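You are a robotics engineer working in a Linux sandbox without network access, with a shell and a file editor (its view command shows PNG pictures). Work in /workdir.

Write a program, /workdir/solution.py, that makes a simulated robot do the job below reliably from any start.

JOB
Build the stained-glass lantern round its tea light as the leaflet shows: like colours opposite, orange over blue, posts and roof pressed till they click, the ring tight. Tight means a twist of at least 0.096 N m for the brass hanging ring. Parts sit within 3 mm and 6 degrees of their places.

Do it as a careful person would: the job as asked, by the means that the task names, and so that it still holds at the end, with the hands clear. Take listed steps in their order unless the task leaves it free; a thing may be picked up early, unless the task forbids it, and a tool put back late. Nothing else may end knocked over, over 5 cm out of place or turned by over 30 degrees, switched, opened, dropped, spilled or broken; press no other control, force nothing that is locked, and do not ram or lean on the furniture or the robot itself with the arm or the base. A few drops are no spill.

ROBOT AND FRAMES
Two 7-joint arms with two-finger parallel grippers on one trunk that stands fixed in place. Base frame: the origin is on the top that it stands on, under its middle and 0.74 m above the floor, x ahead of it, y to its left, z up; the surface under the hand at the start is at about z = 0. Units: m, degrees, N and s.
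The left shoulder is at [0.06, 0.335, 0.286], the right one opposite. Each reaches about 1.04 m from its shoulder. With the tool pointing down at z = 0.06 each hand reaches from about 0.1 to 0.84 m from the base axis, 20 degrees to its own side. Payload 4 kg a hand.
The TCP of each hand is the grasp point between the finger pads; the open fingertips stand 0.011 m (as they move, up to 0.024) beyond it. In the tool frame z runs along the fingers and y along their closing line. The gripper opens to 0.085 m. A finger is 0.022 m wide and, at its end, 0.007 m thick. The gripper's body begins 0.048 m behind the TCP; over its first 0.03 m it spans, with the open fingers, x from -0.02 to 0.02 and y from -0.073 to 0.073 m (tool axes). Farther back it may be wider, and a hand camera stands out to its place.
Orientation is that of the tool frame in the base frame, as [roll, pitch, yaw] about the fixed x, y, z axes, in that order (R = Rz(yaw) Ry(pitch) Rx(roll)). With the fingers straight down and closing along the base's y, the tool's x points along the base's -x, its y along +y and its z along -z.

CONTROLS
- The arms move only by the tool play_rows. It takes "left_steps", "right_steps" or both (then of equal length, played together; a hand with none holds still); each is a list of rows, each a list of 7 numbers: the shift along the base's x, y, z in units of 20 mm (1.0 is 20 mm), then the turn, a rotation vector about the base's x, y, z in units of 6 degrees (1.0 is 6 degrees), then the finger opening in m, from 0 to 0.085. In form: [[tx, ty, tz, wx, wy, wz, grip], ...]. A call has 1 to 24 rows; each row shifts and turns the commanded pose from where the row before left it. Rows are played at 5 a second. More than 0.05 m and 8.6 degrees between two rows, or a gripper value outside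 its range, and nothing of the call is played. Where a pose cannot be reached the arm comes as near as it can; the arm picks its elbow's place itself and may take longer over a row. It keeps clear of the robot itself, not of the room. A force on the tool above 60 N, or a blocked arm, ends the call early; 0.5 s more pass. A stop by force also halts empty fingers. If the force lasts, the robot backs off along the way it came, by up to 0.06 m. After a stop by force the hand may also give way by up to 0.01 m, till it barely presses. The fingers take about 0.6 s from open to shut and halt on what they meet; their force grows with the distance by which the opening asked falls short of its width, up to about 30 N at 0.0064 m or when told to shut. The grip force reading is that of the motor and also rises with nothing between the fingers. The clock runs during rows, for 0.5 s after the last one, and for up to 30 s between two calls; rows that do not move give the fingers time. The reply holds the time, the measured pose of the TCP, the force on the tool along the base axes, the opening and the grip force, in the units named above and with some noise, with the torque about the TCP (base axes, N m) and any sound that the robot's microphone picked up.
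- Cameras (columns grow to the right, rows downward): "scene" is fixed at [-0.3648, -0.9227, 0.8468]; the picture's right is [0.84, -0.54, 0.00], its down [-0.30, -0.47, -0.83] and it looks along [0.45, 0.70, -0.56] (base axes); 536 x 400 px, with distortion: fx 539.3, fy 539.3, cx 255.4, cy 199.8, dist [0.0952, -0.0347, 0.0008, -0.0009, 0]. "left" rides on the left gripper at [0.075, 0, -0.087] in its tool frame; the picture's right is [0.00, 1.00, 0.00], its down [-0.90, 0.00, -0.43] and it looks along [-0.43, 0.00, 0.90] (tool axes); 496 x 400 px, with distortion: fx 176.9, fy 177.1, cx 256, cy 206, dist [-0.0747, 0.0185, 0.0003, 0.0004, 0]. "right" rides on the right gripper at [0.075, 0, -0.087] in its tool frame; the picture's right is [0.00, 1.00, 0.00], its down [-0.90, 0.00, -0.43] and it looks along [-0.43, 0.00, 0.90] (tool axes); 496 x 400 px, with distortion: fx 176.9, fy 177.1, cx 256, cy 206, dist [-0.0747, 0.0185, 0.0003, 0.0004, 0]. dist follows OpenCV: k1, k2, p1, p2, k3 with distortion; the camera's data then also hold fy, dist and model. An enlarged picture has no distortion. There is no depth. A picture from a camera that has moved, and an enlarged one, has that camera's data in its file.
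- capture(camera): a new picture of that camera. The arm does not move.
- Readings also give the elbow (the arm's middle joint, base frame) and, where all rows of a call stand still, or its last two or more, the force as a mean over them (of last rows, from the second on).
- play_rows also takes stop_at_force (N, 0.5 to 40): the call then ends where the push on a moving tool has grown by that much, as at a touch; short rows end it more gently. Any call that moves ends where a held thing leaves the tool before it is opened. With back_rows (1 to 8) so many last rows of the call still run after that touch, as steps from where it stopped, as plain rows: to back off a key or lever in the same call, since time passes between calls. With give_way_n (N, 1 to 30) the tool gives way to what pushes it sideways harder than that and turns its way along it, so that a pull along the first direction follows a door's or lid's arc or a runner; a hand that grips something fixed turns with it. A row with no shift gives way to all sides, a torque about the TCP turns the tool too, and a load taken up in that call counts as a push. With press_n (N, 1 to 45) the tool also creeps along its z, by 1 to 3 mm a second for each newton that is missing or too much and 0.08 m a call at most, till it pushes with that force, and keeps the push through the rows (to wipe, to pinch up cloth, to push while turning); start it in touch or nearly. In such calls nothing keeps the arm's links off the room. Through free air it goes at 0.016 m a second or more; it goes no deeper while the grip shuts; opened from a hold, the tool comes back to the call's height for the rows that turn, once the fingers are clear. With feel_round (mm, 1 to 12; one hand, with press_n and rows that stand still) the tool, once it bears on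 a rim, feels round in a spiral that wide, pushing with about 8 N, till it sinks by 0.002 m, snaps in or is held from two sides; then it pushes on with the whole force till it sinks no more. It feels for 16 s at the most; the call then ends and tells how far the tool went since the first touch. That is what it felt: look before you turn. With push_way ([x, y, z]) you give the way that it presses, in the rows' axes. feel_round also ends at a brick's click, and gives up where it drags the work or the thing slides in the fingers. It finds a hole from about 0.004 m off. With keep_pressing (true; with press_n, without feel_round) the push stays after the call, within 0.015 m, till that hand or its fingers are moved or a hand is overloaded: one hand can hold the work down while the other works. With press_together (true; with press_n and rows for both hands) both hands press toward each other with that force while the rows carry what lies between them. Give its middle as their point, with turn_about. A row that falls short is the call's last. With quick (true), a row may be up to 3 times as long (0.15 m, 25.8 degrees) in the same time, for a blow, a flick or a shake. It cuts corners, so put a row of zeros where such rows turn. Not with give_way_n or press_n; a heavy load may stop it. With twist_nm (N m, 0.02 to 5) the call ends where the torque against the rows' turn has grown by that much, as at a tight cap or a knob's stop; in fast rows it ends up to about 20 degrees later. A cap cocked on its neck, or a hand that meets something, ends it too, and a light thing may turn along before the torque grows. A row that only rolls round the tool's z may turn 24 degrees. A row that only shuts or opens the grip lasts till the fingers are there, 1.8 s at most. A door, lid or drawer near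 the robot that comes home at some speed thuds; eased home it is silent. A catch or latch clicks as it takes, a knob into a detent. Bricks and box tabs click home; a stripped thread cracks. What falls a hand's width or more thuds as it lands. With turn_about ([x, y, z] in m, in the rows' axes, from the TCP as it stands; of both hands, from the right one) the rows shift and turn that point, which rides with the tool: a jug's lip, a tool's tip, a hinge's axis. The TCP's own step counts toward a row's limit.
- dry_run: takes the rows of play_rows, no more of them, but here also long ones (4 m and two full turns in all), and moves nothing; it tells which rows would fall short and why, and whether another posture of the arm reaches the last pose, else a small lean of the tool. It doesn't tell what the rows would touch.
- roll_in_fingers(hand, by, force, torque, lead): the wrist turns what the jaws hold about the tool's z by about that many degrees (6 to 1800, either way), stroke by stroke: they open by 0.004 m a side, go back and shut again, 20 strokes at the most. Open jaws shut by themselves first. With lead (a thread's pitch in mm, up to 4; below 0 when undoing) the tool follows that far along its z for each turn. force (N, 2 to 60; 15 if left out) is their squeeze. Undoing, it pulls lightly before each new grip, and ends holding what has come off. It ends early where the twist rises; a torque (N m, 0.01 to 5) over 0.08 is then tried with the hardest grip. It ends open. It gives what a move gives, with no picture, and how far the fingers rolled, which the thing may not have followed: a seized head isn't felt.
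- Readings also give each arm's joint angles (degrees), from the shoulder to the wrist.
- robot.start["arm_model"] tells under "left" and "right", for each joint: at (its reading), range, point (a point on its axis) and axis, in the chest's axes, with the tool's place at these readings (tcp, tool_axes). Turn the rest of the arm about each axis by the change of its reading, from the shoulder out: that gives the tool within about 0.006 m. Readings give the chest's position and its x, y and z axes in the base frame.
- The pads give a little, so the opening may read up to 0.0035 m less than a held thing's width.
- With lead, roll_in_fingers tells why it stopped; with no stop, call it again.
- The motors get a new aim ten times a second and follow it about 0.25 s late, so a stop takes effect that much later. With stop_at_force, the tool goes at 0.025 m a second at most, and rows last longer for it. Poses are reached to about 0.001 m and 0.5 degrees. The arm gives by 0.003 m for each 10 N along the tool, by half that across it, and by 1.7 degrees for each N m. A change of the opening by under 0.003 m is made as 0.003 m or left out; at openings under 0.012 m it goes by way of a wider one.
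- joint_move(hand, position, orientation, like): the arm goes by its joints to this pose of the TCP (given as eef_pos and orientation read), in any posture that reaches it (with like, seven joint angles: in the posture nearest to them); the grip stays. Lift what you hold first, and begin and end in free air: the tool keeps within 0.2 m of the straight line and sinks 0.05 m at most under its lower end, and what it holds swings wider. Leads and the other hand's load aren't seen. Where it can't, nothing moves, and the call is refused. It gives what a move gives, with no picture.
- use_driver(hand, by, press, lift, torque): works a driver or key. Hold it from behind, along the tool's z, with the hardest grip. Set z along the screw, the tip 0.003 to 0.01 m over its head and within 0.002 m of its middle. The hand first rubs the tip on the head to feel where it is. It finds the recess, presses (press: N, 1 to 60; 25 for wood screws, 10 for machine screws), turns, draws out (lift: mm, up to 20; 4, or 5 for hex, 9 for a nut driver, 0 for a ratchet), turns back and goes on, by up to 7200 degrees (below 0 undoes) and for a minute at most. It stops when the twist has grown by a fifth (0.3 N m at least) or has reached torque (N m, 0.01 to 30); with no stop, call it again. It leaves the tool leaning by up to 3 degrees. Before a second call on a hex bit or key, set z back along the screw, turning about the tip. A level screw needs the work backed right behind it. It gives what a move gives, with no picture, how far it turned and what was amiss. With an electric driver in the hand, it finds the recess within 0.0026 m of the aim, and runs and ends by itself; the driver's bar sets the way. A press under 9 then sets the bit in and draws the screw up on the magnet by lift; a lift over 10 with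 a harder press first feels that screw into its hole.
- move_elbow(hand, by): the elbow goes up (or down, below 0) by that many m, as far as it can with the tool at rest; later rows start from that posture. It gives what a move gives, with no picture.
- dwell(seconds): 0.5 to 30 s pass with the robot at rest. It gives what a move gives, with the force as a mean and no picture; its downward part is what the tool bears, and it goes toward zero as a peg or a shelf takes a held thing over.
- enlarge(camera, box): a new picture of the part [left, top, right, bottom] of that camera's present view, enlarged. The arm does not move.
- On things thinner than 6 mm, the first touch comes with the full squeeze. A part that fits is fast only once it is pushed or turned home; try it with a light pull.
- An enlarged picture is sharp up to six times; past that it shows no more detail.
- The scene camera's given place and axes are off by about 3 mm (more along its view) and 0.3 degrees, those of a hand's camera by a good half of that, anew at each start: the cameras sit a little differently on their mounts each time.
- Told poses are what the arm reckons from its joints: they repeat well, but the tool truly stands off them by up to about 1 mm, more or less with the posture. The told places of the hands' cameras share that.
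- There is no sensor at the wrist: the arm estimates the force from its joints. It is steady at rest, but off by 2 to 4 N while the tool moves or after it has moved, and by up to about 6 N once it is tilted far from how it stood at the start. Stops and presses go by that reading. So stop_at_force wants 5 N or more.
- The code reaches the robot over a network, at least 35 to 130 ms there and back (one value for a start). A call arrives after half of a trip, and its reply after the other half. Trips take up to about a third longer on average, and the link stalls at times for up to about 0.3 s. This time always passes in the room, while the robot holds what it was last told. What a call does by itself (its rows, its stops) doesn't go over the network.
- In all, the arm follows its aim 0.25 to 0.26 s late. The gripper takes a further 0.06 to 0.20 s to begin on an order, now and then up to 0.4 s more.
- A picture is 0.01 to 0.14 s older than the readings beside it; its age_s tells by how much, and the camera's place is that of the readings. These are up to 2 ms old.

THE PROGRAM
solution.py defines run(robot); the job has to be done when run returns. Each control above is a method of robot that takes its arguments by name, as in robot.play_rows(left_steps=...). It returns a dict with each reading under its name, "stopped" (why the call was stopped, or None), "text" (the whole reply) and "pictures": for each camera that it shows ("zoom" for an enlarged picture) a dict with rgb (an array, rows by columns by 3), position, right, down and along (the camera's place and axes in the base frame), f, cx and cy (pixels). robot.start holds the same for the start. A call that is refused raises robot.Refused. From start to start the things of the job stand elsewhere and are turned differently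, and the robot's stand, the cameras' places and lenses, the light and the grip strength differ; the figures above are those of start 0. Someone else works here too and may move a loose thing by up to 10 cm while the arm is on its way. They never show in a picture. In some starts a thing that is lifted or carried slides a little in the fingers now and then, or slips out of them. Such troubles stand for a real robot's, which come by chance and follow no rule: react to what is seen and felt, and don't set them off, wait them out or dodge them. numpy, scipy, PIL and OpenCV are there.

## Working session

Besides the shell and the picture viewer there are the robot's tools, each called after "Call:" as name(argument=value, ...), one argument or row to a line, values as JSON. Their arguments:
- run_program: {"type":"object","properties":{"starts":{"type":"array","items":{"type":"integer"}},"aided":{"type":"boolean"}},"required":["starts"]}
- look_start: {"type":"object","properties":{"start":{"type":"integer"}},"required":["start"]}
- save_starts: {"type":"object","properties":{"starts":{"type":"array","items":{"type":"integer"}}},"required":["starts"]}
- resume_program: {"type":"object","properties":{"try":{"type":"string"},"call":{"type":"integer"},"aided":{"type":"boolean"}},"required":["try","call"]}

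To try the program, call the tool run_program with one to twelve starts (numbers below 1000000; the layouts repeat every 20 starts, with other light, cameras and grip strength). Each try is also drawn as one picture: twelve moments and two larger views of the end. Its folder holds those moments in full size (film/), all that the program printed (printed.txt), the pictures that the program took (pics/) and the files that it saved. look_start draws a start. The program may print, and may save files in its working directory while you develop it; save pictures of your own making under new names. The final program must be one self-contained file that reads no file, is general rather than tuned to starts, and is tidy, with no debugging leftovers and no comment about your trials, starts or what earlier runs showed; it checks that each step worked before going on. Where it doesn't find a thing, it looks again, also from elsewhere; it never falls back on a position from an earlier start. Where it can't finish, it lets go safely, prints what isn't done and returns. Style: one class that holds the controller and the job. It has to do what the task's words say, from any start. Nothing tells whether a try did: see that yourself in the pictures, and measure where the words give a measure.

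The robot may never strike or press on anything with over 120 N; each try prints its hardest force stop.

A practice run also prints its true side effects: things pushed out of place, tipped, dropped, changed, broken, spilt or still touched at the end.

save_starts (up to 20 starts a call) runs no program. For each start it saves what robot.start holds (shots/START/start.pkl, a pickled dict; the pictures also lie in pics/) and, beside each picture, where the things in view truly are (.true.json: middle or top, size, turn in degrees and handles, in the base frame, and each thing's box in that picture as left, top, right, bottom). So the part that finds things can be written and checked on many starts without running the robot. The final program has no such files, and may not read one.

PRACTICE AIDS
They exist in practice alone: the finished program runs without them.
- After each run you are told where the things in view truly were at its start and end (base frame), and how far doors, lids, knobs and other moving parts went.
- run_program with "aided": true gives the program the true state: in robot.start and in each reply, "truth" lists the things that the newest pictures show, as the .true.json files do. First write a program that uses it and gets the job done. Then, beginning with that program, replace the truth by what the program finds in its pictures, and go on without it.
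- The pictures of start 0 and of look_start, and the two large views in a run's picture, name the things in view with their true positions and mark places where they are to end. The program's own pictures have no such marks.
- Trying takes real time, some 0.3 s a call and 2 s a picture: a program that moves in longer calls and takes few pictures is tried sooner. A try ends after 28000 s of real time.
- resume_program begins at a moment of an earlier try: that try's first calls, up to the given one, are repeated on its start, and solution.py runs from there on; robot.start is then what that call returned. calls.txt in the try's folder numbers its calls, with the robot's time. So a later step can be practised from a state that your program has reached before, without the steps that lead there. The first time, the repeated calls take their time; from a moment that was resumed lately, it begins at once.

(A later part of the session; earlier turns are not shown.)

Call:
run_program(
  starts=[2,3,4,5],
  aided=true,
)

```text
start 2: the program ran to its end; ended at 216 s after 173 calls; force stops 0; side effects: gl post1 is still touched; picture: runs/013_start2/film.png
truly, at the start (base frame, m): white tea light middle [0.32, 0.2, 0.023], turned -90.0 degrees; tall blue pane middle [0.213, 0.065, 0.045], turned 0.0 degrees; grey glazing bar middle [0.213, 0.245, 0.028], turned 0.0 degrees; short orange pane middle [0.213, -0.165, 0.035], turned 0.0 degrees; tall blue pane middle [0.213, 0.11, 0.045], turned 0.0 degrees; grey glazing bar middle [0.213, 0.285, 0.028], turned 0.0 degrees; short orange pane middle [0.213, -0.21, 0.035], turned 0.0 degrees; tall green pane middle [0.213, 0.155, 0.045], turned 0.0 degrees; grey glazing bar middle [0.213, 0.325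, 0.028], turned 0.0 degrees; short red pane middle [0.213, -0.255, 0.035], turned 0.0 degrees; tall green pane middle [0.213, 0.2, 0.045], turned 0.0 degrees; grey glazing bar middle [0.213, 0.365, 0.028], turned 0.0 degrees; short red pane middle [0.213, -0.3, 0.035], turned 0.0 degrees; grooved lantern post middle [0.273, -0.365, 0.073], turned -90.0 degrees; grooved lantern post middle [0.273, -0.425, 0.073], turned -90.0 degrees; grooved lantern post middle [0.217, -0.365, 0.073], turned -90.0 degrees
truly, at the end (base frame, m): white tea light middle [0.23, -0.051, 0.037], turned -85.0 degrees; tall blue pane middle [0.213, 0.065, 0.045], turned 0.0 degrees; grey glazing bar middle [0.213, 0.245, 0.028], turned 0.0 degrees; short orange pane middle [0.213, -0.165, 0.035], turned 0.0 degrees; tall blue pane middle [0.213, 0.11, 0.045], turned 0.0 degrees; grey glazing bar middle [0.213, 0.285, 0.028], turned 0.0 degrees; short orange pane middle [0.213, -0.21, 0.035], turned 0.0 degrees; tall green pane middle [0.213, 0.155, 0.045], turned 0.0 degrees; grey glazing bar middle [0.213, 0.325, 0.028], turned 0.0 degrees; short red pane middle [0.213, -0.255, 0.035], turned 0.0 degrees; tall green pane middle [0.213, 0.2, 0.045], turned 0.0 degrees; grey glazing bar middle [0.213, 0.365, 0.028], turned 0.0 degrees; short red pane middle [0.213, -0.3, 0.035], turned 0.0 degrees; grooved lantern post middle [0.272, -0.008, 0.077], turned -90.0 degrees; grooved lantern post middle [0.373, -0.321, 0.259], turned -90.0 degrees; grooved lantern post middle [0.272, -0.092, 0.077], turned -90.0 degrees
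Stopped: the post would not go into its place. Not done: post, post, blue pane, blue pane, green pane, green pane, glazing bar, glazing bar, glazing bar, glazing bar, orange pane, orange pane, red pane, red pane, roof, ring.
t 215.5 calls 173 pictures 33 clicks 2

start 3: the program ran to its end; ended at 551 s after 450 calls; force stops 0; side effects: none; picture: runs/013_start3/film.png
truly, at the start (base frame, m): white tea light middle [0.32, 0.2, 0.023], turned -90.0 degrees; tall blue pane middle [0.213, 0.065, 0.045], turned 0.0 degrees; grey glazing bar middle [0.213, 0.245, 0.028], turned 0.0 degrees; short orange pane middle [0.213, -0.165, 0.035], turned 0.0 degrees; tall blue pane middle [0.213, 0.11, 0.045], turned 0.0 degrees; grey glazing bar middle [0.213, 0.285, 0.028], turned 0.0 degrees; short orange pane middle [0.213, -0.21, 0.035], turned 0.0 degrees; tall green pane middle [0.213, 0.155, 0.045], turned 0.0 degrees; grey glazing bar middle [0.213, 0.325, 0.028], turned 0.0 degrees; short red pane middle [0.213, -0.255, 0.035], turned 0.0 degrees; tall green pane middle [0.213, 0.2, 0.045], turned 0.0 degrees; grey glazing bar middle [0.213, 0.365, 0.028], turned 0.0 degrees; short red pane middle [0.213, -0.3, 0.035], turned 0.0 degrees; grooved lantern post middle [0.273, -0.365, 0.073], turned -90.0 degrees; grooved lantern post middle [0.273, -0.425, 0.073], turned -90.0 degrees; grooved lantern post middle [0.217, -0.365, 0.073], turned -90.0 degrees
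truly, at the end (base frame, m): white tea light middle [0.23, -0.05, 0.037], turned -90.0 degrees; tall blue pane middle [0.188, -0.05, 0.059], turned 90.0 degrees; grey glazing bar middle [0.272, -0.05, 0.09], turned 90.0 degrees; short orange pane middle [0.187, -0.051, 0.111], turned -90.0 degrees; tall blue pane middle [0.272, -0.051, 0.059], turned 90.0 degrees; grey glazing bar middle [0.187, -0.05, 0.09], turned 90.0 degrees; short orange pane middle [0.272, -0.05, 0.111], turned -90.0 degrees; tall green pane middle [0.23, -0.008, 0.059], turned 0.0 degrees; grey glazing bar middle [0.229, -0.092, 0.09], turned 0.0 degrees; short red pane middle [0.229, -0.092, 0.111], turned 0.0 degrees; tall green pane middle [0.229, -0.092, 0.059], turned 0.0 degrees; grey glazing bar middle [0.229, -0.008, 0.09], turned 0.0 degrees; short red pane middle [0.213, -0.3, 0.035], turned 0.0 degrees; grooved lantern post middle [0.272, -0.008, 0.077], turned -90.0 degrees; grooved lantern post middle [0.188, -0.008, 0.077], turned -91.0 degrees; grooved lantern post middle [0.272, -0.092, 0.077], turned -91.0 degrees
Stopped: the right hand was held up on its way. Not done: red pane, roof, ring.
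t 550.9 calls 450 pictures 86 clicks 4

start 4: the program ran to its end; ended at 557 s after 468 calls; force stops 0; side effects: gl came2 is still touched; picture: runs/013_start4/film.png
truly, at the start (base frame, m): white tea light middle [0.32, 0.2, 0.023], turned -90.0 degrees; tall blue pane middle [0.213, 0.065, 0.045], turned 0.0 degrees; grey glazing bar middle [0.213, 0.245, 0.028], turned 0.0 degrees; short orange pane middle [0.213, -0.165, 0.035], turned 0.0 degrees; tall blue pane middle [0.213, 0.11, 0.045], turned 0.0 degrees; grey glazing bar middle [0.213, 0.285, 0.028], turned 0.0 degrees; short orange pane middle [0.213, -0.21, 0.035], turned 0.0 degrees; tall green pane middle [0.213, 0.155, 0.045], turned 0.0 degrees; grey glazing bar middle [0.213, 0.325, 0.028], turned 0.0 degrees; short red pane middle [0.213, -0.255, 0.035], turned 0.0 degrees; tall green pane middle [0.213, 0.2, 0.045], turned 0.0 degrees; grey glazing bar middle [0.213, 0.365, 0.028], turned 0.0 degrees; short red pane middle [0.213, -0.3, 0.035], turned 0.0 degrees; grooved lantern post middle [0.273, -0.365, 0.073], turned -90.0 degrees; grooved lantern post middle [0.273, -0.425, 0.073], turned -90.0 degrees; grooved lantern post middle [0.217, -0.365, 0.073], turned -90.0 degrees
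truly, at the end (base frame, m): white tea light middle [0.229, -0.051, 0.037], turned -90.0 degrees; tall blue pane middle [0.188, -0.05, 0.059], turned 90.0 degrees; grey glazing bar middle [0.272, -0.051, 0.09], turned 90.0 degrees; short orange pane middle [0.213, -0.165, 0.035], turned 0.0 degrees; tall blue pane middle [0.272, -0.05, 0.059], turned 90.0 degrees; grey glazing bar middle [0.188, -0.049, 0.09], turned 90.0 degrees; short orange pane middle [0.213, -0.21, 0.035], turned 0.0 degrees; tall green pane middle [0.23, -0.009, 0.059], turned -1.0 degrees; grey glazing bar middle [0.369, 0.321, 0.297], turned 0.0 degrees; short red pane middle [0.213, -0.255, 0.035], turned 0.0 degrees; tall green pane middle [0.23, -0.093, 0.059], turned 0.0 degrees; grey glazing bar middle [0.213, 0.365, 0.028], turned 0.0 degrees; short red pane middle [0.213, -0.3, 0.035], turned 0.0 degrees; grooved lantern post middle [0.272, -0.008, 0.077], turned -90.0 degrees; grooved lantern post middle [0.188, -0.008, 0.077], turned -90.0 degrees; grooved lantern post middle [0.272, -0.092, 0.077], turned -90.0 degrees
Stopped: the glazing bar would not go into its place. Not done: glazing bar, glazing bar, orange pane, orange pane, red pane, red pane, roof, ring.
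t 556.6 calls 468 pictures 69 clicks 3

start 5: the program ran to its end; ended at 554 s after 446 calls; force stops 0; side effects: none; picture: runs/013_start5/film.png
truly, at the start (base frame, m): white tea light middle [0.32, 0.2, 0.023], turned -90.0 degrees; tall blue pane middle [0.213, 0.065, 0.045], turned 0.0 degrees; grey glazing bar middle [0.213, 0.245, 0.028], turned 0.0 degrees; short orange pane middle [0.213, -0.165, 0.035], turned 0.0 degrees; tall blue pane middle [0.213, 0.11, 0.045], turned 0.0 degrees; grey glazing bar middle [0.213, 0.285, 0.028], turned 0.0 degrees; short orange pane middle [0.213, -0.21, 0.035], turned 0.0 degrees; tall green pane middle [0.213, 0.155, 0.045], turned 0.0 degrees; grey glazing bar middle [0.213, 0.325, 0.028], turned 0.0 degrees; short red pane middle [0.213, -0.255, 0.035], turned 0.0 degrees; tall green pane middle [0.213, 0.2, 0.045], turned 0.0 degrees; grey glazing bar middle [0.213, 0.365, 0.028], turned 0.0 degrees; short red pane middle [0.213, -0.3, 0.035], turned 0.0 degrees; grooved lantern post middle [0.273, -0.365, 0.073], turned -90.0 degrees; grooved lantern post middle [0.273, -0.425, 0.073], turned -90.0 degrees; grooved lantern post middle [0.217, -0.365, 0.073], turned -90.0 degrees
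truly, at the end (base frame, m): white tea light middle [0.23, -0.05, 0.037], turned -90.0 degrees; tall blue pane middle [0.188, -0.05, 0.059], turned 90.0 degrees; grey glazing bar middle [0.272, -0.051, 0.09], turned 90.0 degrees; short orange pane middle [0.188, -0.05, 0.111], turned -91.0 degrees; tall blue pane middle [0.272, -0.05, 0.059], turned 89.0 degrees; grey glazing bar middle [0.188, -0.05, 0.09], turned 89.0 degrees; short orange pane middle [0.272, -0.05, 0.111], turned -91.0 degrees; tall green pane middle [0.23, -0.008, 0.059], turned -1.0 degrees; grey glazing bar middle [0.23, -0.092, 0.09], turned -1.0 degrees; short red pane middle [0.23, -0.092, 0.111], turned -1.0 degrees; tall green pane middle [0.23, -0.092, 0.059], turned -1.0 degrees; grey glazing bar middle [0.231, -0.008, 0.09], turned -1.0 degrees; short red pane middle [0.213, -0.3, 0.035], turned 0.0 degrees; grooved lantern post middle [0.272, -0.008, 0.077], turned -90.0 degrees; grooved lantern post middle [0.188, -0.008, 0.077], turned -90.0 degrees; grooved lantern post middle [0.272, -0.092, 0.077], turned -90.0 degrees
Stopped: the right hand was held up on its way. Not done: red pane, roof, ring.
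t 554.4 calls 446 pictures 86 clicks 4
```

```bash
cd /workdir; for s in 2 3 4 5; do echo "#### $s"; grep -E '^==|!!|  S ' runs/013_start$s/log.txt | cut -c1-200 | awk '/^==/{printf "\n%s %s%s t%s:",$3,$4,$5,$NF; next} /  S /{printf " %s",$NF; next} {printf "\n   %s",$0}'; echo; done
```

```text
#### 2

0 tealight t15.6:
     !! #16 step 0 inspect -> None -0.1 2.1
1 post(42, t59.5: -0.3 2.3
     !! #71 t93.3 step 1 mount_part/press heard=snap clicks=1 stopped=None
2 post(42, t96.9: 0.3 2.1
     !! #98 t127.0 step 2 mount_part/press heard=snap clicks=2 stopped=None
3 post(-42, t130.8: -0.4 4.8 4.7 4.8 4.8 4.8
     !! #131 step 3 insert -> False 0.0 4.8 4.7 4.9 4.6 4.9
     !! #150 step 3 insert -> False 0.4 4.8 4.9 4.7 4.8 4.9
     !! #171 step 3 insert -> False
#### 3

0 tealight t15.1: -0.1 1.9
1 post(42, t43.1: 0.3 2.1
     !! #59 t76.9 step 1 mount_part/press heard=snap clicks=1 stopped=None
2 post(42, t80.6: 0.2 2.6
     !! #87 t110.7 step 2 mount_part/press heard=snap clicks=2 stopped=None
3 post(-42, t114.2: 2.8 -0.2 2.2
     !! #128 t157.0 step 3 mount_part/press heard=snap clicks=3 stopped=None
4 post(-42, t160.4: -0.0 2.2
     !! #158 t192.7 step 4 mount_part/press heard=snap clicks=4 stopped=None
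5 bluepane t196.8: -0.1 1.7
6 bluepane t230.9: -0.3 1.9
7 greenpane t262.8: -0.2 1.8
8 greenpane t296.3: -0.1 1.7
9 glazingbar t329.5: 0.6 1.5
10 glazingbar t359.3: 0.2 1.9
11 glazingbar t389.1: 2.3 -0.2 1.4
12 glazingbar t421.7: 0.2 1.6
13 orangepane t449.3: 0.2 1.4
14 orangepane t480.2: -0.4 1.6
15 redpane t512.2: 0.4 1.5
16 redpane t543.9:
#### 4

0 tealight t15.5: 0.7 2.2
1 post(42, t47.2: 0.4 2.3
     !! #69 t86.3 step 1 mount_part/press heard=snap clicks=1 stopped=None
2 post(42, t90.2: -0.4 2.2
     !! #98 t122.6 step 2 mount_part/press heard=snap clicks=2 stopped=None
3 post(-42, t126.3: -0.7 2.3
     !! #128 t161.2 step 3 mount_part/press heard=snap clicks=3 stopped=None
4 post(-42, t165.0: 0.2 2.5
     !! #159 t200.1 step 4 mount_part/press heard=snap clicks=4 stopped=None
5 bluepane t203.7: 0.6 2.0
6 bluepane t242.2: 0.4 2.0
7 greenpane t275.6:
     !! #234 t297.7 step 7 mount_part/insert/sink heard=pop clicks=3 stopped=None 0.1 2.2
     !! #253 t320.8 step 7 mount_part/reseat_posts/press/ease_off heard=pop clicks=2 stopped=None
     !! #254 t321.6 step 7 mount_part/reseat_posts heard=snap clicks=3 stopped=None
     !! #262 t330.3 step 7 mount_part/reseat_posts/press heard=snap clicks=4 stopped=None
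8 greenpane t331.9: -0.1 1.8
9 glazingbar t365.6: 0.0 2.3
10 glazingbar t394.1: -0.2 2.3
11 glazingbar t426.4:
     !! #361 t449.3 step 11 mount_part/insert/line_up heard=pop clicks=3 stopped=None 2.5 2.7 6.3 2.6 6.1
     !! #394 step 11 insert -> False 6.3 2.6 6.3 2.5 2.6
     !! #430 step 11 insert -> False 6.2 2.3 6.4 2.5
     !! #466 t550.4 step 11 mount_part/insert/sink heard=pop clicks=2 stopped=None 2.5
     !! #466 step 11 insert -> False
     !! #467 t552.2 step 11 mount_part heard=snap clicks=3 stopped=None
#### 5

0 tealight t15.6: -0.2 2.0
1 post(42, t47.4: 0.1 2.3
     !! #63 t80.9 step 1 mount_part/press heard=snap clicks=1 stopped=None
2 post(42, t84.6: 0.7 2.4
     !! #89 t113.6 step 2 mount_part/press heard=snap clicks=2 stopped=None
3 post(-42, t117.2: 0.1 2.2
     !! #117 t149.5 step 3 mount_part/press heard=snap clicks=3 stopped=None
4 post(-42, t153.1: -0.4 2.6
     !! #148 t186.7 step 4 mount_part/press heard=snap clicks=4 stopped=None
5 bluepane t190.2: -0.0 2.2
6 bluepane t225.1: -0.4 2.1
7 greenpane t260.7: 0.7 2.0
8 greenpane t292.1: 0.3 2.0
9 glazingbar t323.8: 0.3
     !! #276 t350.1 step 9 mount_part/insert/sink heard=pop clicks=3 stopped=None 2.1
     !! #277 t350.9 step 9 mount_part/ease_off heard=snap clicks=4 stopped=None
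10 glazingbar t353.1: -0.6 1.8
11 glazingbar t385.1: -0.4 2.4
12 glazingbar t415.2: 2.7 0.5 2.1
13 orangepane t454.9: 0.2
     !! #390 t485.1 step 13 mount_part/insert/sink heard=pop clicks=3 stopped=None 1.2
     !! #392 t486.9 step 13 mount_part/let_go/set_grip heard=snap clicks=4 stopped=None
14 orangepane t488.2: 0.1 1.6
15 redpane t520.3: -0.3 1.7
16 redpane t548.0:
```

```bash
cd /workdir; grep -E '^==|  M ' runs/013_start3/log.txt | cut -c1-140
```

```text
  M p001_00_calibrate q=0.76 at [361.39 218.02 288.42] yaw 179.9 change [-0.93 -1.97  1.32  0.    0.    0.  ]
  M p003_00_calibrate q=0.73 at [ 360.12 -219.21  289.03] yaw 179.9 change [0.1  0.39 0.45 0.   0.   0.  ]
  M p005_00_inspect q=0.74 at [228.26 -50.84  28.58] yaw 0.3 change [ 2.5   0.29 -0.42  0.    0.   -0.02]
  M p006_00_inspect q=0.71 at [228.65 -51.07  28.47] yaw 0.3 change [ 0.39 -0.23 -0.11  0.    0.    0.01]
== step 0 tea light (0, 0, False) call 11 t 15.1
  M p007_00_inspect q=0.80 at [319.03 199.83  14.47] yaw 0.0 change [0.36 1.61 0.   0.   0.   0.  ]
  M p008_00_inspect q=0.65 at [319.25 200.17  14.47] yaw 0.0 change [0.22 0.34 0.   0.   0.   0.  ]
  M p009_00_sight q=0.75 at [229.3  -50.29  28.47] yaw -0.1 change [ 0.65  0.77  0.    0.    0.   -0.43]
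  M p010_00_sight q=0.53 at [306.57 -51.93  55.27] yaw 0.2 change [0.76 0.06 0.   0.   0.   0.  ]
  M p011_00_mount_part q=0.70 at [229.43 -49.85  28.47] yaw -0.1 change [0.13 0.44 0.   0.   0.   0.  ]
== step 1 post (42, 42, False) call 35 t 43.1
  M p012_01_inspect q=0.58 at [ 271.61 -365.06   16.47] yaw 0.5 change [-4.52 -4.04  0.    0.    0.    0.55]
  M p013_01_inspect q=0.57 at [ 272.2  -365.09   16.47] yaw 0.4 change [ 0.59 -0.03  0.    0.    0.   -0.01]
  M p014_01_sight q=0.74 at [228.33 -50.59  28.47] yaw -0.1 change [-0.97 -0.3   0.    0.    0.    0.  ]
  M p015_01_sight q=0.60 at [312.74  -7.81  49.97] yaw 0.3 change [ 0.54 -0.    0.    0.    0.    0.  ]
  M p016_01_mount_part q=0.55 at [270.39  -8.39  21.47] yaw -0.1 change [-0.01  0.27  0.    0.    0.    0.  ]
== step 2 post (42, -42, False) call 63 t 80.6
  M p017_02_inspect q=0.56 at [ 215.95 -365.12   16.47] yaw 0.7 change [0.56 1.74 0.   0.   0.   0.85]
  M p018_02_inspect q=0.55 at [ 215.96 -365.1    16.47] yaw 0.5 change [ 0.01  0.02  0.    0.    0.   -0.2 ]
  M p019_02_sight q=0.48 at [228.5  -50.61  28.47] yaw -0.1 change [ 0.17 -0.02  0.    0.    0.    0.  ]
  M p020_02_sight q=0.54 at [311.68 -91.68  49.87] yaw 0.1 change [ 0.24  0.   -0.    0.    0.    0.  ]
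  M p021_02_mount_part q=0.58 at [270.54 -92.56  21.47] yaw -0.1 change [0.1  0.13 0.   0.   0.   0.  ]
== step 3 post (-42, 42, False) call 91 t 114.2
  M p022_03_inspect q=0.58 at [ 271.88 -424.9    16.47] yaw 0.6 change [0.22 1.24 0.   0.   0.   0.72]
  M p023_03_inspect q=0.58 at [ 272.01 -424.75   16.47] yaw 0.4 change [ 0.13  0.15  0.    0.    0.   -0.26]
  M p024_03_sight q=0.70 at [227.66 -51.18  28.47] yaw -0.1 change [-0.84 -0.57  0.    0.    0.    0.  ]
  M p025_03_sight q=0.54 at [227.56  -7.96  50.58] yaw -0.4 change [0.44 0.05 0.   0.   0.   0.  ]
  M p026_03_mount_part q=0.58 at [186.31  -8.89  21.47] yaw -0.1 change [0.57 0.22 0.   0.   0.   0.  ]
== step 4 post (-42, -42, False) call 132 t 160.4
  M p027_04_inspect q=0.55 at [ 215.91 -425.     16.47] yaw 0.3 change [-3.56 -4.09  0.    0.    0.    0.39]
  M p028_04_inspect q=0.55 at [ 216.05 -425.21   16.47] yaw 0.6 change [ 0.13 -0.21  0.    0.    0.    0.32]
  M p029_04_sight q=0.68 at [227.75 -51.39  28.47] yaw -0.1 change [ 0.09 -0.21  0.    0.    0.    0.  ]
  M p030_04_sight q=0.52 at [226.33 -93.64  49.77] yaw -0.0 change [0.21 0.01 0.   0.   0.   0.  ]
  M p031_04_mount_part q=0.58 at [186.34 -92.78  21.47] yaw -0.1 change [0.66 0.54 0.   0.   0.   0.  ]
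== step 5 blue pane (42, 0, True) call 162 t 196.8
  M p032_05_inspect q=0.74 at [212.75 110.    14.47] yaw 0.0 change [4.14 0.42 0.   0.   0.   0.2 ]
  M p033_05_inspect q=0.75 at [212.64 110.04  14.47] yaw -0.0 change [-0.1   0.04  0.    0.    0.   -0.04]
  M p034_05_sight q=0.63 at [229.63 -50.55  28.47] yaw 0.0 change [1.88 0.84 0.   0.   0.   0.1 ]
  M p035_05_sight q=0.67 at [228.45  -3.04 154.57] yaw 89.7 change [-0.37 -0.04  0.    0.    0.    0.  ]
  M p036_05_mount_part q=0.42 at [271.68 -50.57  28.47] yaw 90.0 change [-0.02 -0.05  0.    0.    0.    0.  ]
== step 6 blue pane (-42, 0, True) call 187 t 230.9
  M p037_06_inspect q=0.73 at [212.48  64.93  14.47] yaw 0.0 change [ 3.9  -0.5   0.    0.    0.    0.27]
  M p038_06_inspect q=0.74 at [212.77  65.09  14.47] yaw -0.0 change [ 0.3   0.15  0.    0.    0.   -0.07]
  M p039_06_sight q=0.63 at [229.61 -50.73  28.47] yaw -0.0 change [-0.02 -0.18  0.    0.    0.   -0.01]
  M p040_06_sight q=0.67 at [231.13  -1.76 154.67] yaw 90.1 change [-0.61 -0.04  0.    0.    0.    0.  ]
  M p041_06_mount_part q=0.44 at [188.01 -49.79  28.47] yaw 90.0 change [ 0.94 -0.39  0.    0.    0.    0.  ]
== step 7 green pane (0, -42, False) call 211 t 262.8
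  M p042_07_inspect q=0.72 at [212.92 199.65  14.47] yaw -0.0 change [6.19 1.25 0.   0.   0.   0.01]
  M p043_07_inspect q=0.76 at [212.58 200.    14.47] yaw 0.0 change [-0.34  0.35  0.    0.    0.    0.01]
  M p044_07_sight q=0.63 at [228.7  -50.35  28.47] yaw -0.0 change [-0.91  0.38  0.    0.    0.    0.  ]
  M p045_07_sight q=0.70 at [279.64 -52.2  154.95] yaw 0.3 change [-0.38 -0.13  0.    0.    0.    0.  ]
  M p046_07_mount_part q=0.45 at [228.75 -92.37  28.47] yaw -0.0 change [ 0.04 -0.03  0.    0.    0.    0.  ]
== step 8 green pane (0, 42, False) call 239 t 296.3
  M p047_08_inspect q=0.71 at [212.67 154.76  14.47] yaw -0.0 change [ 4.75  0.86  0.    0.    0.   -1.86]
  M p048_08_inspect q=0.76 at [212.61 154.95  14.47] yaw -0.0 change [-0.06  0.19  0.    0.    0.    0.01]
  M p049_08_sight q=0.63 at [228.92 -50.16  28.47] yaw -0.1 change [ 0.22  0.19  0.    0.    0.   -0.05]
  M p050_08_sight q=0.68 at [278.13 -52.28 154.48] yaw -0.2 change [-0.3  -0.14 -0.    0.    0.    0.  ]
  M p051_08_mount_part q=0.42 at [229.71  -8.05  28.47] yaw -0.1 change [0.75 0.11 0.   0.   0.   0.  ]
== step 9 glazing bar (42, 0, True) call 267 t 329.5
  M p052_09_inspect q=0.64 at [212.02 244.78  22.47] yaw -0.0 change [-0.12  2.32  0.    0.    0.   -0.07]
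  M p053_09_inspect q=0.62 at [212.66 244.98  22.47] yaw -0.1 change [ 0.64  0.2   0.    0.    0.   -0.06]
  M p054_09_sight q=0.62 at [229.72 -50.76  28.47] yaw -0.0 change [ 0.8  -0.6   0.    0.    0.    0.01]
  M p055_09_sight q=0.41 at [230.85 -10.38 150.37] yaw 90.1 change [-0.54 -0.15  0.    0.    0.    0.  ]
  M p056_09_mount_part q=0.56 at [271.73 -50.27  84.47] yaw 90.0 change [ 0.52 -0.01  0.    0.    0.    0.  ]
== step 10 glazing bar (-42, 0, True) call 294 t 359.3
  M p057_10_inspect q=0.61 at [211.92 284.63  22.47] yaw -0.1 change [-0.25  2.07  0.    0.    0.   -0.19]
  M p058_10_inspect q=0.61 at [212.96 285.04  22.47] yaw -0.0 change [1.04 0.42 0.   0.   0.   0.05]
  M p059_10_sight q=0.64 at [229.51 -50.41  28.47] yaw -0.1 change [-0.21  0.35  0.    0.    0.   -0.02]
  M p060_10_sight q=0.46 at [231.63 -10.69 150.08] yaw 90.0 change [-0.53 -0.23  0.    0.    0.    0.  ]
  M p061_10_mount_part q=0.60 at [187.62 -50.25  84.47] yaw 89.9 change [ 0.11 -0.11  0.    0.    0.    0.  ]
== step 11 glazing bar (0, -42, False) call 319 t 389.1
  M p062_11_inspect q=0.62 at [212.09 324.66  22.47] yaw 0.1 change [ 0.59  2.04  0.    0.    0.   -0.12]
  M p063_11_inspect q=0.60 at [212.09 324.96  22.47] yaw -0.0 change [-0.    0.3   0.    0.    0.   -0.06]
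  M p064_11_sight q=0.59 at [228.67 -50.14  28.47] yaw -0.1 change [-0.84  0.27  0.    0.    0.   -0.05]
  M p065_11_sight q=0.45 at [270.88 -51.72 150.36] yaw 0.1 change [ 0.93 -0.2   0.    0.    0.    0.  ]
  M p066_11_mount_part q=0.56 at [229.39 -92.26  84.47] yaw -0.1 change [ 0.81 -0.12  0.    0.    0.    0.  ]
== step 12 glazing bar (0, 42, False) call 347 t 421.7
  M p067_12_inspect q=0.61 at [212.76 364.92  22.47] yaw -0.0 change [-0.84  0.88  0.    0.    0.   -0.26]
  M p068_12_inspect q=0.59 at [213.02 364.77  22.47] yaw -0.1 change [ 0.25 -0.15  0.    0.    0.   -0.03]
  M p069_12_sight q=0.64 at [228.8  -50.35  28.47] yaw -0.0 change [ 0.14 -0.2   0.    0.    0.    0.07]
  M p070_12_sight q=0.47 at [267.31 -52.19 150.37] yaw -0.0 change [-1.01 -0.12  0.    0.    0.    0.  ]
  M p071_12_mount_part q=0.60 at [228.68  -8.36  84.47] yaw -0.0 change [-0.16 -0.02  0.    0.    0.    0.  ]
== step 13 orange pane (42, 0, True) call 370 t 449.3
  M p072_13_inspect q=0.71 at [ 211.35 -210.39   14.47] yaw 0.3 change [2.74 2.59 0.   0.   0.   3.82]
  M p073_13_inspect q=0.75 at [ 211.92 -210.54   14.47] yaw 0.4 change [ 0.57 -0.15  0.    0.    0.    0.09]
  M p074_13_sight q=0.56 at [228.05 -50.    28.47] yaw 0.4 change [-0.76  0.35  0.    0.    0.    0.43]
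  M p075_13_sight q=0.68 at [230.02 -94.5  154.96] yaw -90.2 change [ 0.86 -0.13  0.    0.    0.    0.  ]
  M p076_13_mount_part q=0.67 at [270.63 -51.15  90.47] yaw -89.6 change [1.44 0.57 0.   0.   0.   0.  ]
== step 14 orange pane (-42, 0, True) call 394 t 480.2
  M p077_14_inspect q=0.66 at [ 210.52 -164.85   14.47] yaw 0.3 change [2.09 2.81 0.   0.   0.   0.22]
  M p078_14_inspect q=0.74 at [ 211.1  -164.76   14.47] yaw 0.3 change [ 0.58  0.09  0.    0.    0.   -0.01]
  M p079_14_sight q=0.58 at [227.97 -49.96  28.47] yaw 0.3 change [-0.07  0.03  0.    0.    0.   -0.07]
  M p080_14_sight q=0.70 at [229.41 -94.51 154.87] yaw -89.5 change [ 0.71 -0.15  0.    0.    0.    0.  ]
  M p081_14_mount_part q=0.65 at [186.04 -51.81  90.47] yaw -89.7 change [1.62 0.06 0.   0.   0.   0.  ]
== step 15 red pane (0, -42, False) call 421 t 512.2
  M p082_15_inspect q=0.72 at [ 210.74 -254.72   14.47] yaw 0.3 change [2.36 2.1  0.   0.   0.   0.29]
  M p083_15_inspect q=0.72 at [ 211.46 -254.63   14.47] yaw 0.3 change [0.72 0.09 0.   0.   0.   0.02]
  M p084_15_sight q=0.61 at [227.72 -50.53  28.47] yaw 0.3 change [-0.26 -0.56  0.    0.    0.   -0.01]
  M p085_15_sight q=0.72 at [273.09 -49.31 153.77] yaw 0.5 change [ 0.22 -0.13  0.    0.    0.    0.  ]
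  M p086_15_mount_part q=0.60 at [229.3  -92.65  90.47] yaw 0.3 change [ 1.37 -0.13  0.    0.    0.    0.  ]
== step 16 red pane (0, 42, False) call 448 t 543.9
```

```bash
cd /workdir; tail -8 runs/013_start3/log.txt | cut -c1-220; tail -5 runs/013_start5/log.txt | cut -c1-220; echo; sed -n '/== step 0/,/== step 1 /p' runs/013_start2/log.txt | cut -c1-200 | head -30; echo;  sed -n '/== step 3/,/#131/p' runs/013_start2/log.txt | cut -c1-200; echo; sed -n '/== step 11/,/#372/p' runs/013_start4/log.txt | cut -c1-200
```

```text
  S sink left 1.5
    #445 t541.6 ease_off r n1 tcp [223.5 -92.8 140. ] foot [227.86 -92.68  90.98] rot [ 0.28 -0.12  0.1 ] F[-1.4, -1.6, 1.2] Tz 0.14 op 2.9
    #446 t542.6 let_go/set_grip r n1 tcp [223.6 -92.7 139.9]  F[-1.9, -1.3, 1.8] Tz 0.11 op 15.8
    #447 t543.9 let_go r n4 tcp [223.6 -93.  167. ]  F[-1.4, 0.2, 1.0] Tz -0.19 op 15.8
  M p086_15_mount_part q=0.60 at [229.3  -92.65  90.47] yaw 0.3 change [ 1.37 -0.13  0.    0.    0.    0.  ]
== step 16 red pane (0, 42, False) call 448 t 543.9
    #449 t546.8 find/inspect/travel r n11 tcp [ 205.9 -278.3  182.9]  F[-0.1, -0.7, 0.9] Tz 0.0 op 15.8
    #450 t550.9 travel r n12 tcp [ 359.9 -319.4  309.8]  F[-1.3, -0.8, 1.0] Tz 0.04 op 15.8
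    #443 t548.0 let_go r n4 tcp [225.4 -92.  173.5]  F[-0.4, -1.0, -1.3] Tz -0.22 op 16.1
  M p086_15_mount_part q=0.70 at [230.55 -92.34  91.04] yaw -0.4 change [ 2.08 -0.48  0.    0.    0.    0.  ]
== step 16 red pane (0, 42, False) call 444 t 548.0
    #445 t550.5 find/inspect/travel r n9 tcp [ 207.5 -276.6  182.1]  F[0.3, -0.6, -1.5] Tz -0.06 op 16.1
    #446 t554.4 travel r n12 tcp [ 359.7 -320.   310. ]  F[-0.8, -0.9, -0.1] Tz -0.19 op 16.1

== step 0 tea light (0, 0, False) call 11 t 15.6
    #12 t19.8 find/inspect/use/travel r n17 tcp [ 360.5 -320.   309.7]  F[0.1, -0.9, 0.0] Tz -0.05 op 30.4
    #13 t22.0 find/inspect/travel l n8 tcp [318.9 199.7 179.5]  F[-1.5, -1.0, -0.6] Tz 0.07 op 55.2
  M p007_00_inspect q=0.74 at [320.54 199.71  12.61] yaw 0.0 change [1.41 0.34 0.   0.   0.   0.  ]
    #15 t23.5 find/inspect/travel l n4 tcp [320.7 199.5  67.2]  F[0.8, -0.9, 0.5] Tz -0.04 op 55.2
  M p008_00_inspect q=0.02 at [322.9  197.59  12.61] yaw 0.0 change [ 2.36 -2.12  0.    0.    0.    0.  ]
  !! #16 step 0 inspect -> None
    #17 t27.1 find/survey/travel l n14 tcp [362.6 218.9 287.2]  F[0.4, 0.0, -0.7] Tz -0.03 op 30.0
    #19 t29.6 find/survey/use/travel l n9 tcp [360.6 319.9 310.3]  F[0.5, -1.2, -0.3] Tz -0.17 op 30.0
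    #20 t31.6 find/survey/travel r n7 tcp [ 361.  -220.5  291.1]  F[-1.2, -0.6, 1.7] Tz -0.18 op 30.4
    #22 t34.1 find/inspect/use/travel r n9 tcp [ 359.5 -319.7  310.5]  F[-1.2, -1.2, -0.1] Tz -0.1 op 30.4
    #23 t36.5 find/inspect/travel l n9 tcp [336.5 141.  179.4]  F[0.4, -0.2, -1.0] Tz -0.16 op 55.2
  M p011_00_inspect q=0.72 at [336.41 140.98  12.61] yaw 0.0 change [0.35 0.51 0.   0.   0.   0.  ]
    #25 t38.2 find/inspect/travel l n4 tcp [336.4 140.9  67.5]  F[-0.4, -1.5, -1.1] Tz -0.12 op 55.2
  M p012_00_inspect q=0.53 at [336.36 141.39  12.61] yaw 0.0 change [-0.05  0.41  0.    0.    0.    0.  ]
    #27 t39.1 pick l n1 tcp [336.8 141.1  67.7]  F[-0.8, -1.8, -1.3] Tz -0.08 op 55.2
    #28 t40.7 pick l n5 tcp [335.5 141.   46.8]  F[0.2, -1.9, -1.0] Tz 0.0 op 55.2
    #29 t41.5 pick l n1 tcp [336.2 142.3  43.6]  F[-0.3, -2.1, -0.6] Tz 0.02 op 55.2
    #30 t42.5 pick/set_grip l n1 tcp [336.8 141.8  43.7]  F[-0.4, -1.4, -0.5] Tz 0.02 op 37.6
    #31 t44.1 pick l n5 tcp [336.6 141.7  68.3] foot [335.84 141.59  37.22] rot [-0.2  0.6 -0.1] F[-0.6, -1.0, -2.2] Tz -0.08 op 37.6
    #32 t47.5 sight/travel l n14 tcp [307.4 -50.4  84.4] foot [306.96 -50.45  53.31] rot [-0.1 -0.  -0. ] F[0.5, -0.4, -1.2] Tz -0.05 op 37.6
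  M p013_00_sight q=0.71 at [229.81 -50.75  26.61] yaw -0.0 change [-0.87 -0.78  0.    0.    0.    0.04]
  M p014_00_sight q=0.39 at [308.13 -50.25  53.31] yaw -0.0 change [1.17 0.21 0.   0.   0.   0.  ]
    #35 t48.9 insert l n2 tcp [229.4 -51.1  85.2] foot [230.24 -50.95  54.12] rot [-0.1 -0.2 -0. ] F[1.2, 0.2, -0.7] Tz -0.07 op 37.6
    #36 t49.9 insert/line_up l n2 tcp [229.3 -50.6  69.3] foot [230.03 -50.39  38.21] rot [-0. -0.  0.] F[0.6, 0.3, -0.1] Tz -0.05 op 37.6
    #37 t50.7 insert/line_up l n1 tcp [228.9 -51.3  66.9] foot [229.63 -51.09  35.81] rot [-0. -0.  0.] F[0.9, 0.2, -0.6] Tz -0.11 op 37.6
    #38 t51.5 insert/line_up l n1 tcp [229.2 -51.2  65.8] foot [229.93 -50.99  34.71] rot [-0. -0.  0.] F[0.8, 0.5, -0.7] Tz -0.05 op 37.6
    #39 t52.3 insert/line_up l n1 tcp [229.4 -51.   63.5] foot [230.13 -50.79  32.41] rot [-0. -0.  0.] F[0.6, 0.8, -1.0] Tz -0.05 op 37.6
    #40 t53.0 insert/line_up l n1 tcp [228.8 -51.1  65. ] foot [229.53 -50.89  33.91] rot [-0. -0.  0.] F[0.4, 0.3, -1.0] Tz -0.04 op 37.6
    #41 t53.9 insert/line_up l n1 tcp [228.8 -50.9  63.9] foot [229.53 -50.69  32.81] rot [-0. -0.  0.] F[0.2, 0.5, -1.1] Tz -0.04 op 37.6

== step 3 post (-42, 42, False) call 102 t 130.8
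    #103 t134.3 find/inspect/travel r n14 tcp [ 280.  -420.9  180.5]  F[-0.2, -0.9, -0.4] Tz -0.21 op 32.3
  M p026_03_inspect q=0.64 at [ 273.92 -425.02   14.61] yaw -0.0 change [-4.32 -4.24  0.    0.    0.   -0.04]
    #105 t140.0 find/inspect/travel r n2 tcp [ 276.8 -424.2  165.8]  F[-1.4, 0.2, 1.3] Tz -0.01 op 32.3
  M p027_03_inspect q=0.63 at [ 273.76 -424.93   14.61] yaw 0.1 change [-0.16  0.09  0.    0.    0.    0.13]
    #107 t141.1 pick r n1 tcp [ 276.4 -425.5  165.9]  F[-2.3, 0.6, 0.0] Tz -0.01 op 32.3
    #108 t143.5 pick r n9 tcp [ 276.1 -425.5  123.1]  F[-3.1, -0.6, 1.6] Tz 0.11 op 32.3
    #109 t144.3 pick r n1 tcp [ 276.6 -425.1  120.3]  F[-3.3, -1.2, 0.6] Tz -0.01 op 32.3
    #110 t145.5 pick/set_grip r n1 tcp [ 276.5 -425.3  120.3]  F[-1.7, -0.5, -0.4] Tz -0.07 op 16.0
    #111 t147.3 pick r n6 tcp [ 276.6 -425.4  146. ] foot [ 273.86 -425.04   40.32] rot [ 0.19  0.   -0.16] F[-2.4, -0.3, -1.8] Tz -0.34 op 16.0
    #112 t151.8 sight/travel r n20 tcp [231.8  -9.9 154.7] foot [229.25  -9.36  49.01] rot [ 0.29 -0.1  -0.19] F[-2.5, -0.4, -0.4] Tz -0.13 op 16.0
  M p028_03_sight q=0.74 at [230.23 -49.48  26.61] yaw -0.0 change [-0.41  0.45  0.    0.    0.    0.  ]
  M p029_03_sight q=0.62 at [229.33  -9.33  49.01] yaw -0.2 change [0.09 0.04 0.   0.   0.   0.  ]
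    #115 t153.1 insert r n2 tcp [191.3  -7.5 154. ] foot [188.83  -7.45  48.31] rot [-0.  -0.1 -0.2] F[-1.6, 0.2, 0.3] Tz -0.16 op 16.0
    #116 t154.2 insert/line_up r n2 tcp [190.8  -7.7 139.3] foot [188.33  -8.01  33.61] rot [-0.19 -0.1  -0.14] F[-2.0, 0.8, -0.1] Tz 0.03 op 16.0
    #117 t155.0 insert/line_up r n1 tcp [190.9  -7.2 136.9] foot [188.25  -7.71  31.22] rot [-0.29  0.    0.39] F[-2.5, 1.0, 0.6] Tz 0.0 op 16.0
    #118 t155.8 insert/line_up r n1 tcp [191.1  -7.5 135.2] foot [188.45  -8.01  29.52] rot [-0.29  0.    0.39] F[-2.0, 1.1, 0.7] Tz -0.01 op 16.0
    #119 t156.6 insert/line_up r n1 tcp [190.7  -7.5 133.7] foot [188.05  -8.01  28.02] rot [-0.29  0.    0.39] F[-1.8, 0.9, 0.7] Tz 0.04 op 16.0
    #120 t157.4 insert/line_up r n1 tcp [190.9  -6.5 135. ] foot [188.43  -6.83  29.31] rot [-0.19 -0.1   0.36] F[-2.5, 0.7, 1.7] Tz -0.07 op 16.0
    #121 t158.2 insert/line_up r n1 tcp [190.8  -6.7 133.9] foot [188.15  -7.21  28.22] rot [-0.29  0.    0.39] F[-2.5, -0.6, 1.8] Tz -0.07 op 16.0
    #122 t159.8 insert/sink r n5 tcp [190.7  -6.8 128.9] foot [188.05  -7.31  23.22] rot [-0.29  0.    0.39] F[-1.4, 0.8, -0.4] Tz 0.0 op 16.0
  S sink left -0.4
    #123 t160.8 insert/sink r n2 tcp [191.   -6.8 128.1] foot [188.53  -7.31  22.41] rot [-0.29 -0.1   0.39] F[-0.9, -0.2, 1.1] Tz -0.07 op 16.0
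  S sink left 4.8
    #124 t161.7 insert r n1 tcp [191.7  -7.3 130. ] foot [188.68  -7.28  24.32] rot [-0.   0.2  0.3] F[-0.9, -1.1, -0.3] Tz -0.17 op 16.0
    #125 t162.9 insert/sink r n2 tcp [191.6  -7.2 128. ] foot [188.39  -7.18  22.33] rot [-0.   0.3  0.4] F[-1.2, -1.5, 0.4] Tz -0.16 op 16.0
  S sink left 4.7
    #126 t163.7 insert r n1 tcp [190.4  -7.3 130. ] foot [187.93  -7.1   24.31] rot [ 0.1  -0.1   0.37] F[-0.9, -0.1, -1.1] Tz -0.16 op 16.0
    #127 t164.8 insert/sink r n2 tcp [190.3  -7.  128.1] foot [187.83  -7.15  22.41] rot [-0.09 -0.1   0.33] F[-2.3, -1.7, 0.4] Tz -0.12 op 16.0
  S sink left 4.8
    #128 t165.6 insert r n1 tcp [190.6  -6.3 130. ] foot [188.13  -6.81  24.31] rot [-0.29 -0.1   0.39] F[-2.2, -1.1, -1.6] Tz -0.19 op 16.0
    #129 t166.7 insert/sink r n2 tcp [190.9  -6.9 128.1] foot [188.43  -7.05  22.41] rot [-0.09 -0.1   0.33] F[-3.0, -0.9, -0.2] Tz -0.23 op 16.0
  S sink left 4.8
    #130 t167.5 insert r n1 tcp [190.1  -7.3 130. ] foot [187.63  -7.28  24.31] rot [ 0.  -0.1  0.3] F[-2.6, -1.5, -1.6] Tz -0.26 op 16.0
    #131 t168.7 insert/sink r n2 tcp [190.4  -7.3 128.1] foot [187.93  -7.45  22.41] rot [-0.09 -0.1   0.33] F[-2.1, -2.3, 1.0] Tz -0.32 op 16.0

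== step 11 glazing bar (0, -42, False) call 342 t 426.4
    #343 t430.9 find/inspect/travel l n18 tcp [210.1 325.1 180. ]  F[-1.5, -3.7, 1.7] Tz -0.29 op 17.8
  M p062_11_inspect q=0.57 at [213.59 324.87  20.8 ] yaw -0.1 change [ 0.77  0.43  0.    0.    0.   -0.19]
    #345 t432.6 find/inspect/travel l n4 tcp [210.4 325.1  70.1]  F[-0.7, -2.3, 1.2] Tz -0.14 op 17.8
  M p063_11_inspect q=0.57 at [213.75 324.83  20.8 ] yaw -0.1 change [ 0.16 -0.04  0.    0.    0.    0.  ]
    #347 t433.6 pick l n1 tcp [211.3 325.   70.2]  F[-1.0, -1.9, 1.3] Tz -0.18 op 17.8
    #348 t435.2 pick l n5 tcp [210.8 325.3  46.1]  F[-0.9, -2.1, 2.1] Tz -0.11 op 17.8
    #349 t436.0 pick l n1 tcp [210.6 324.3  43.4]  F[-1.1, -1.5, 1.0] Tz -0.1 op 17.8
    #350 t437.2 pick/set_grip l n1 tcp [210.6 324.5  43.4]  F[-1.3, -0.5, 1.2] Tz -0.13 op 7.3
    #351 t438.9 pick l n5 tcp [210.7 324.8  68.1] foot [213.85 324.84  45.5 ] rot [ 0.09 -0.    0.06] F[-0.8, -3.1, 0.6] Tz -0.3 op 7.3
    #352 t442.9 sight/travel l n17 tcp [264.3 -49.  171.1] foot [267.49 -48.96 148.51] rot [ 0.18 -0.1  -0.58] F[-1.1, -2.5, 2.9] Tz -0.19 op 7.3
  M p064_11_sight q=0.41 at [229.27 -49.95  26.8 ] yaw -0.3 change [-0.25  0.14  0.    0.    0.    0.13]
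  M p065_11_sight q=0.44 at [268.34 -48.95 148.51] yaw -0.6 change [0.85 0.02 0.   0.   0.   0.  ]
    #355 t444.2 insert l n2 tcp [224.6 -92.3 170.5] foot [228.68 -92.21 147.92] rot [ 0.28 -0.2  -0.51] F[-0.7, -3.3, 1.3] Tz -0.21 op 7.3
    #356 t445.2 insert/line_up l n2 tcp [225.5 -92.  156.9] foot [229.5  -92.09 134.3 ] rot [-0.28  0.    0.01] F[-0.8, -2.0, 1.9] Tz -0.13 op 7.3
    #357 t446.1 insert/line_up l n1 tcp [225.2 -91.9 153.7] foot [229.16 -92.   131.1 ] rot [-0.18  0.1  -0.62] F[-1.3, -2.1, 2.1] Tz -0.23 op 7.3
    #358 t446.9 insert/line_up l n1 tcp [225.3 -91.9 152.8] foot [229.3  -92.03 130.2 ] rot [-0.28  0.   -0.49] F[-1.3, -1.7, 2.4] Tz -0.25 op 7.3
    #359 t447.7 insert/line_up l n1 tcp [225.4 -91.9 151.7] foot [229.4  -92.03 129.1 ] rot [-0.28  0.   -0.49] F[0.1, -2.7, 2.2] Tz -0.28 op 7.3
    #360 t448.5 insert/line_up l n1 tcp [225.4 -91.9 151.7] foot [229.4  -92.03 129.1 ] rot [-0.28  0.   -0.49] F[0.0, -2.7, 2.1] Tz -0.29 op 7.3
    #361 t449.3 insert/line_up l n1 tcp [224.3 -91.4 151.5] foot [228.3  -91.54 128.9 ] rot [-0.28  0.   -0.59] F[0.2, -1.7, 1.6] Tz -0.22 op 7.3
  !! #361 t449.3 step 11 mount_part/insert/line_up heard=pop clicks=3 stopped=None
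    #362 t450.1 insert/line_up l n1 tcp [225.5 -91.8 151.5] foot [229.5  -91.93 128.9 ] rot [-0.28  0.   -0.49] F[-0.5, -1.6, 1.0] Tz -0.16 op 7.3
    #363 t450.9 insert/line_up l n1 tcp [224.7 -92.6 151.7] foot [228.7  -92.73 129.1 ] rot [-0.28  0.   -0.49] F[-0.3, -1.9, 1.5] Tz -0.19 op 7.3
    #364 t452.5 insert/sink l n5 tcp [225.2 -92.7 148.9] foot [229.08 -92.83 126.28] rot [-0.28  0.3  -0.59] F[-0.6, -2.7, 4.8] Tz -0.27 op 7.3
  S sink left 2.5
    #365 t453.5 insert/line_up l n2 tcp [226.6 -92.2 156.9] foot [230.6  -92.33 134.3 ] rot [-0.28  0.   -0.49] F[-1.0, -2.5, -0.8] Tz -0.17 op 7.3
    #366 t454.3 insert/line_up l n1 tcp [225.6 -91.7 153.6] foot [229.6 -91.8 131. ] rot [-0.19  0.   -0.62] F[-0.6, -2.7, 0.1] Tz -0.18 op 7.3
    #367 t455.1 insert/line_up l n1 tcp [225.3 -92.1 152.4] foot [229.38 -92.05 129.82] rot [ 0.18 -0.2  -0.58] F[-0.9, -2.2, 0.6] Tz -0.25 op 7.3
    #368 t456.0 insert/line_up l n1 tcp [225.2 -91.9 151.3] foot [229.28 -91.85 128.72] rot [ 0.18 -0.2  -0.58] F[-1.0, -2.9, 0.9] Tz -0.29 op 7.3
    #369 t456.8 insert/line_up l n1 tcp [226.4 -92.7 152.2] foot [230.48 -92.65 129.62] rot [ 0.18 -0.2  -0.58] F[-0.9, -2.8, 0.1] Tz -0.24 op 7.3
    #370 t457.6 insert/line_up l n1 tcp [225.2 -91.9 151.1] foot [229.28 -91.85 128.52] rot [ 0.18 -0.2  -0.58] F[-0.9, -2.7, 1.4] Tz -0.16 op 7.3
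    #371 t458.4 insert/line_up l n1 tcp [225.9 -91.2 152.1] foot [229.98 -91.15 129.52] rot [ 0.18 -0.2  -0.58] F[-1.4, -2.7, 0.8] Tz -0.25 op 7.3
    #372 t459.2 insert/line_up l n1 tcp [225.4 -92.1 150.9] foot [229.48 -92.05 128.32] rot [ 0.18 -0.2  -0.58] F[-1.1, -2.8, 1.3] Tz -0.23 op 7.3
```

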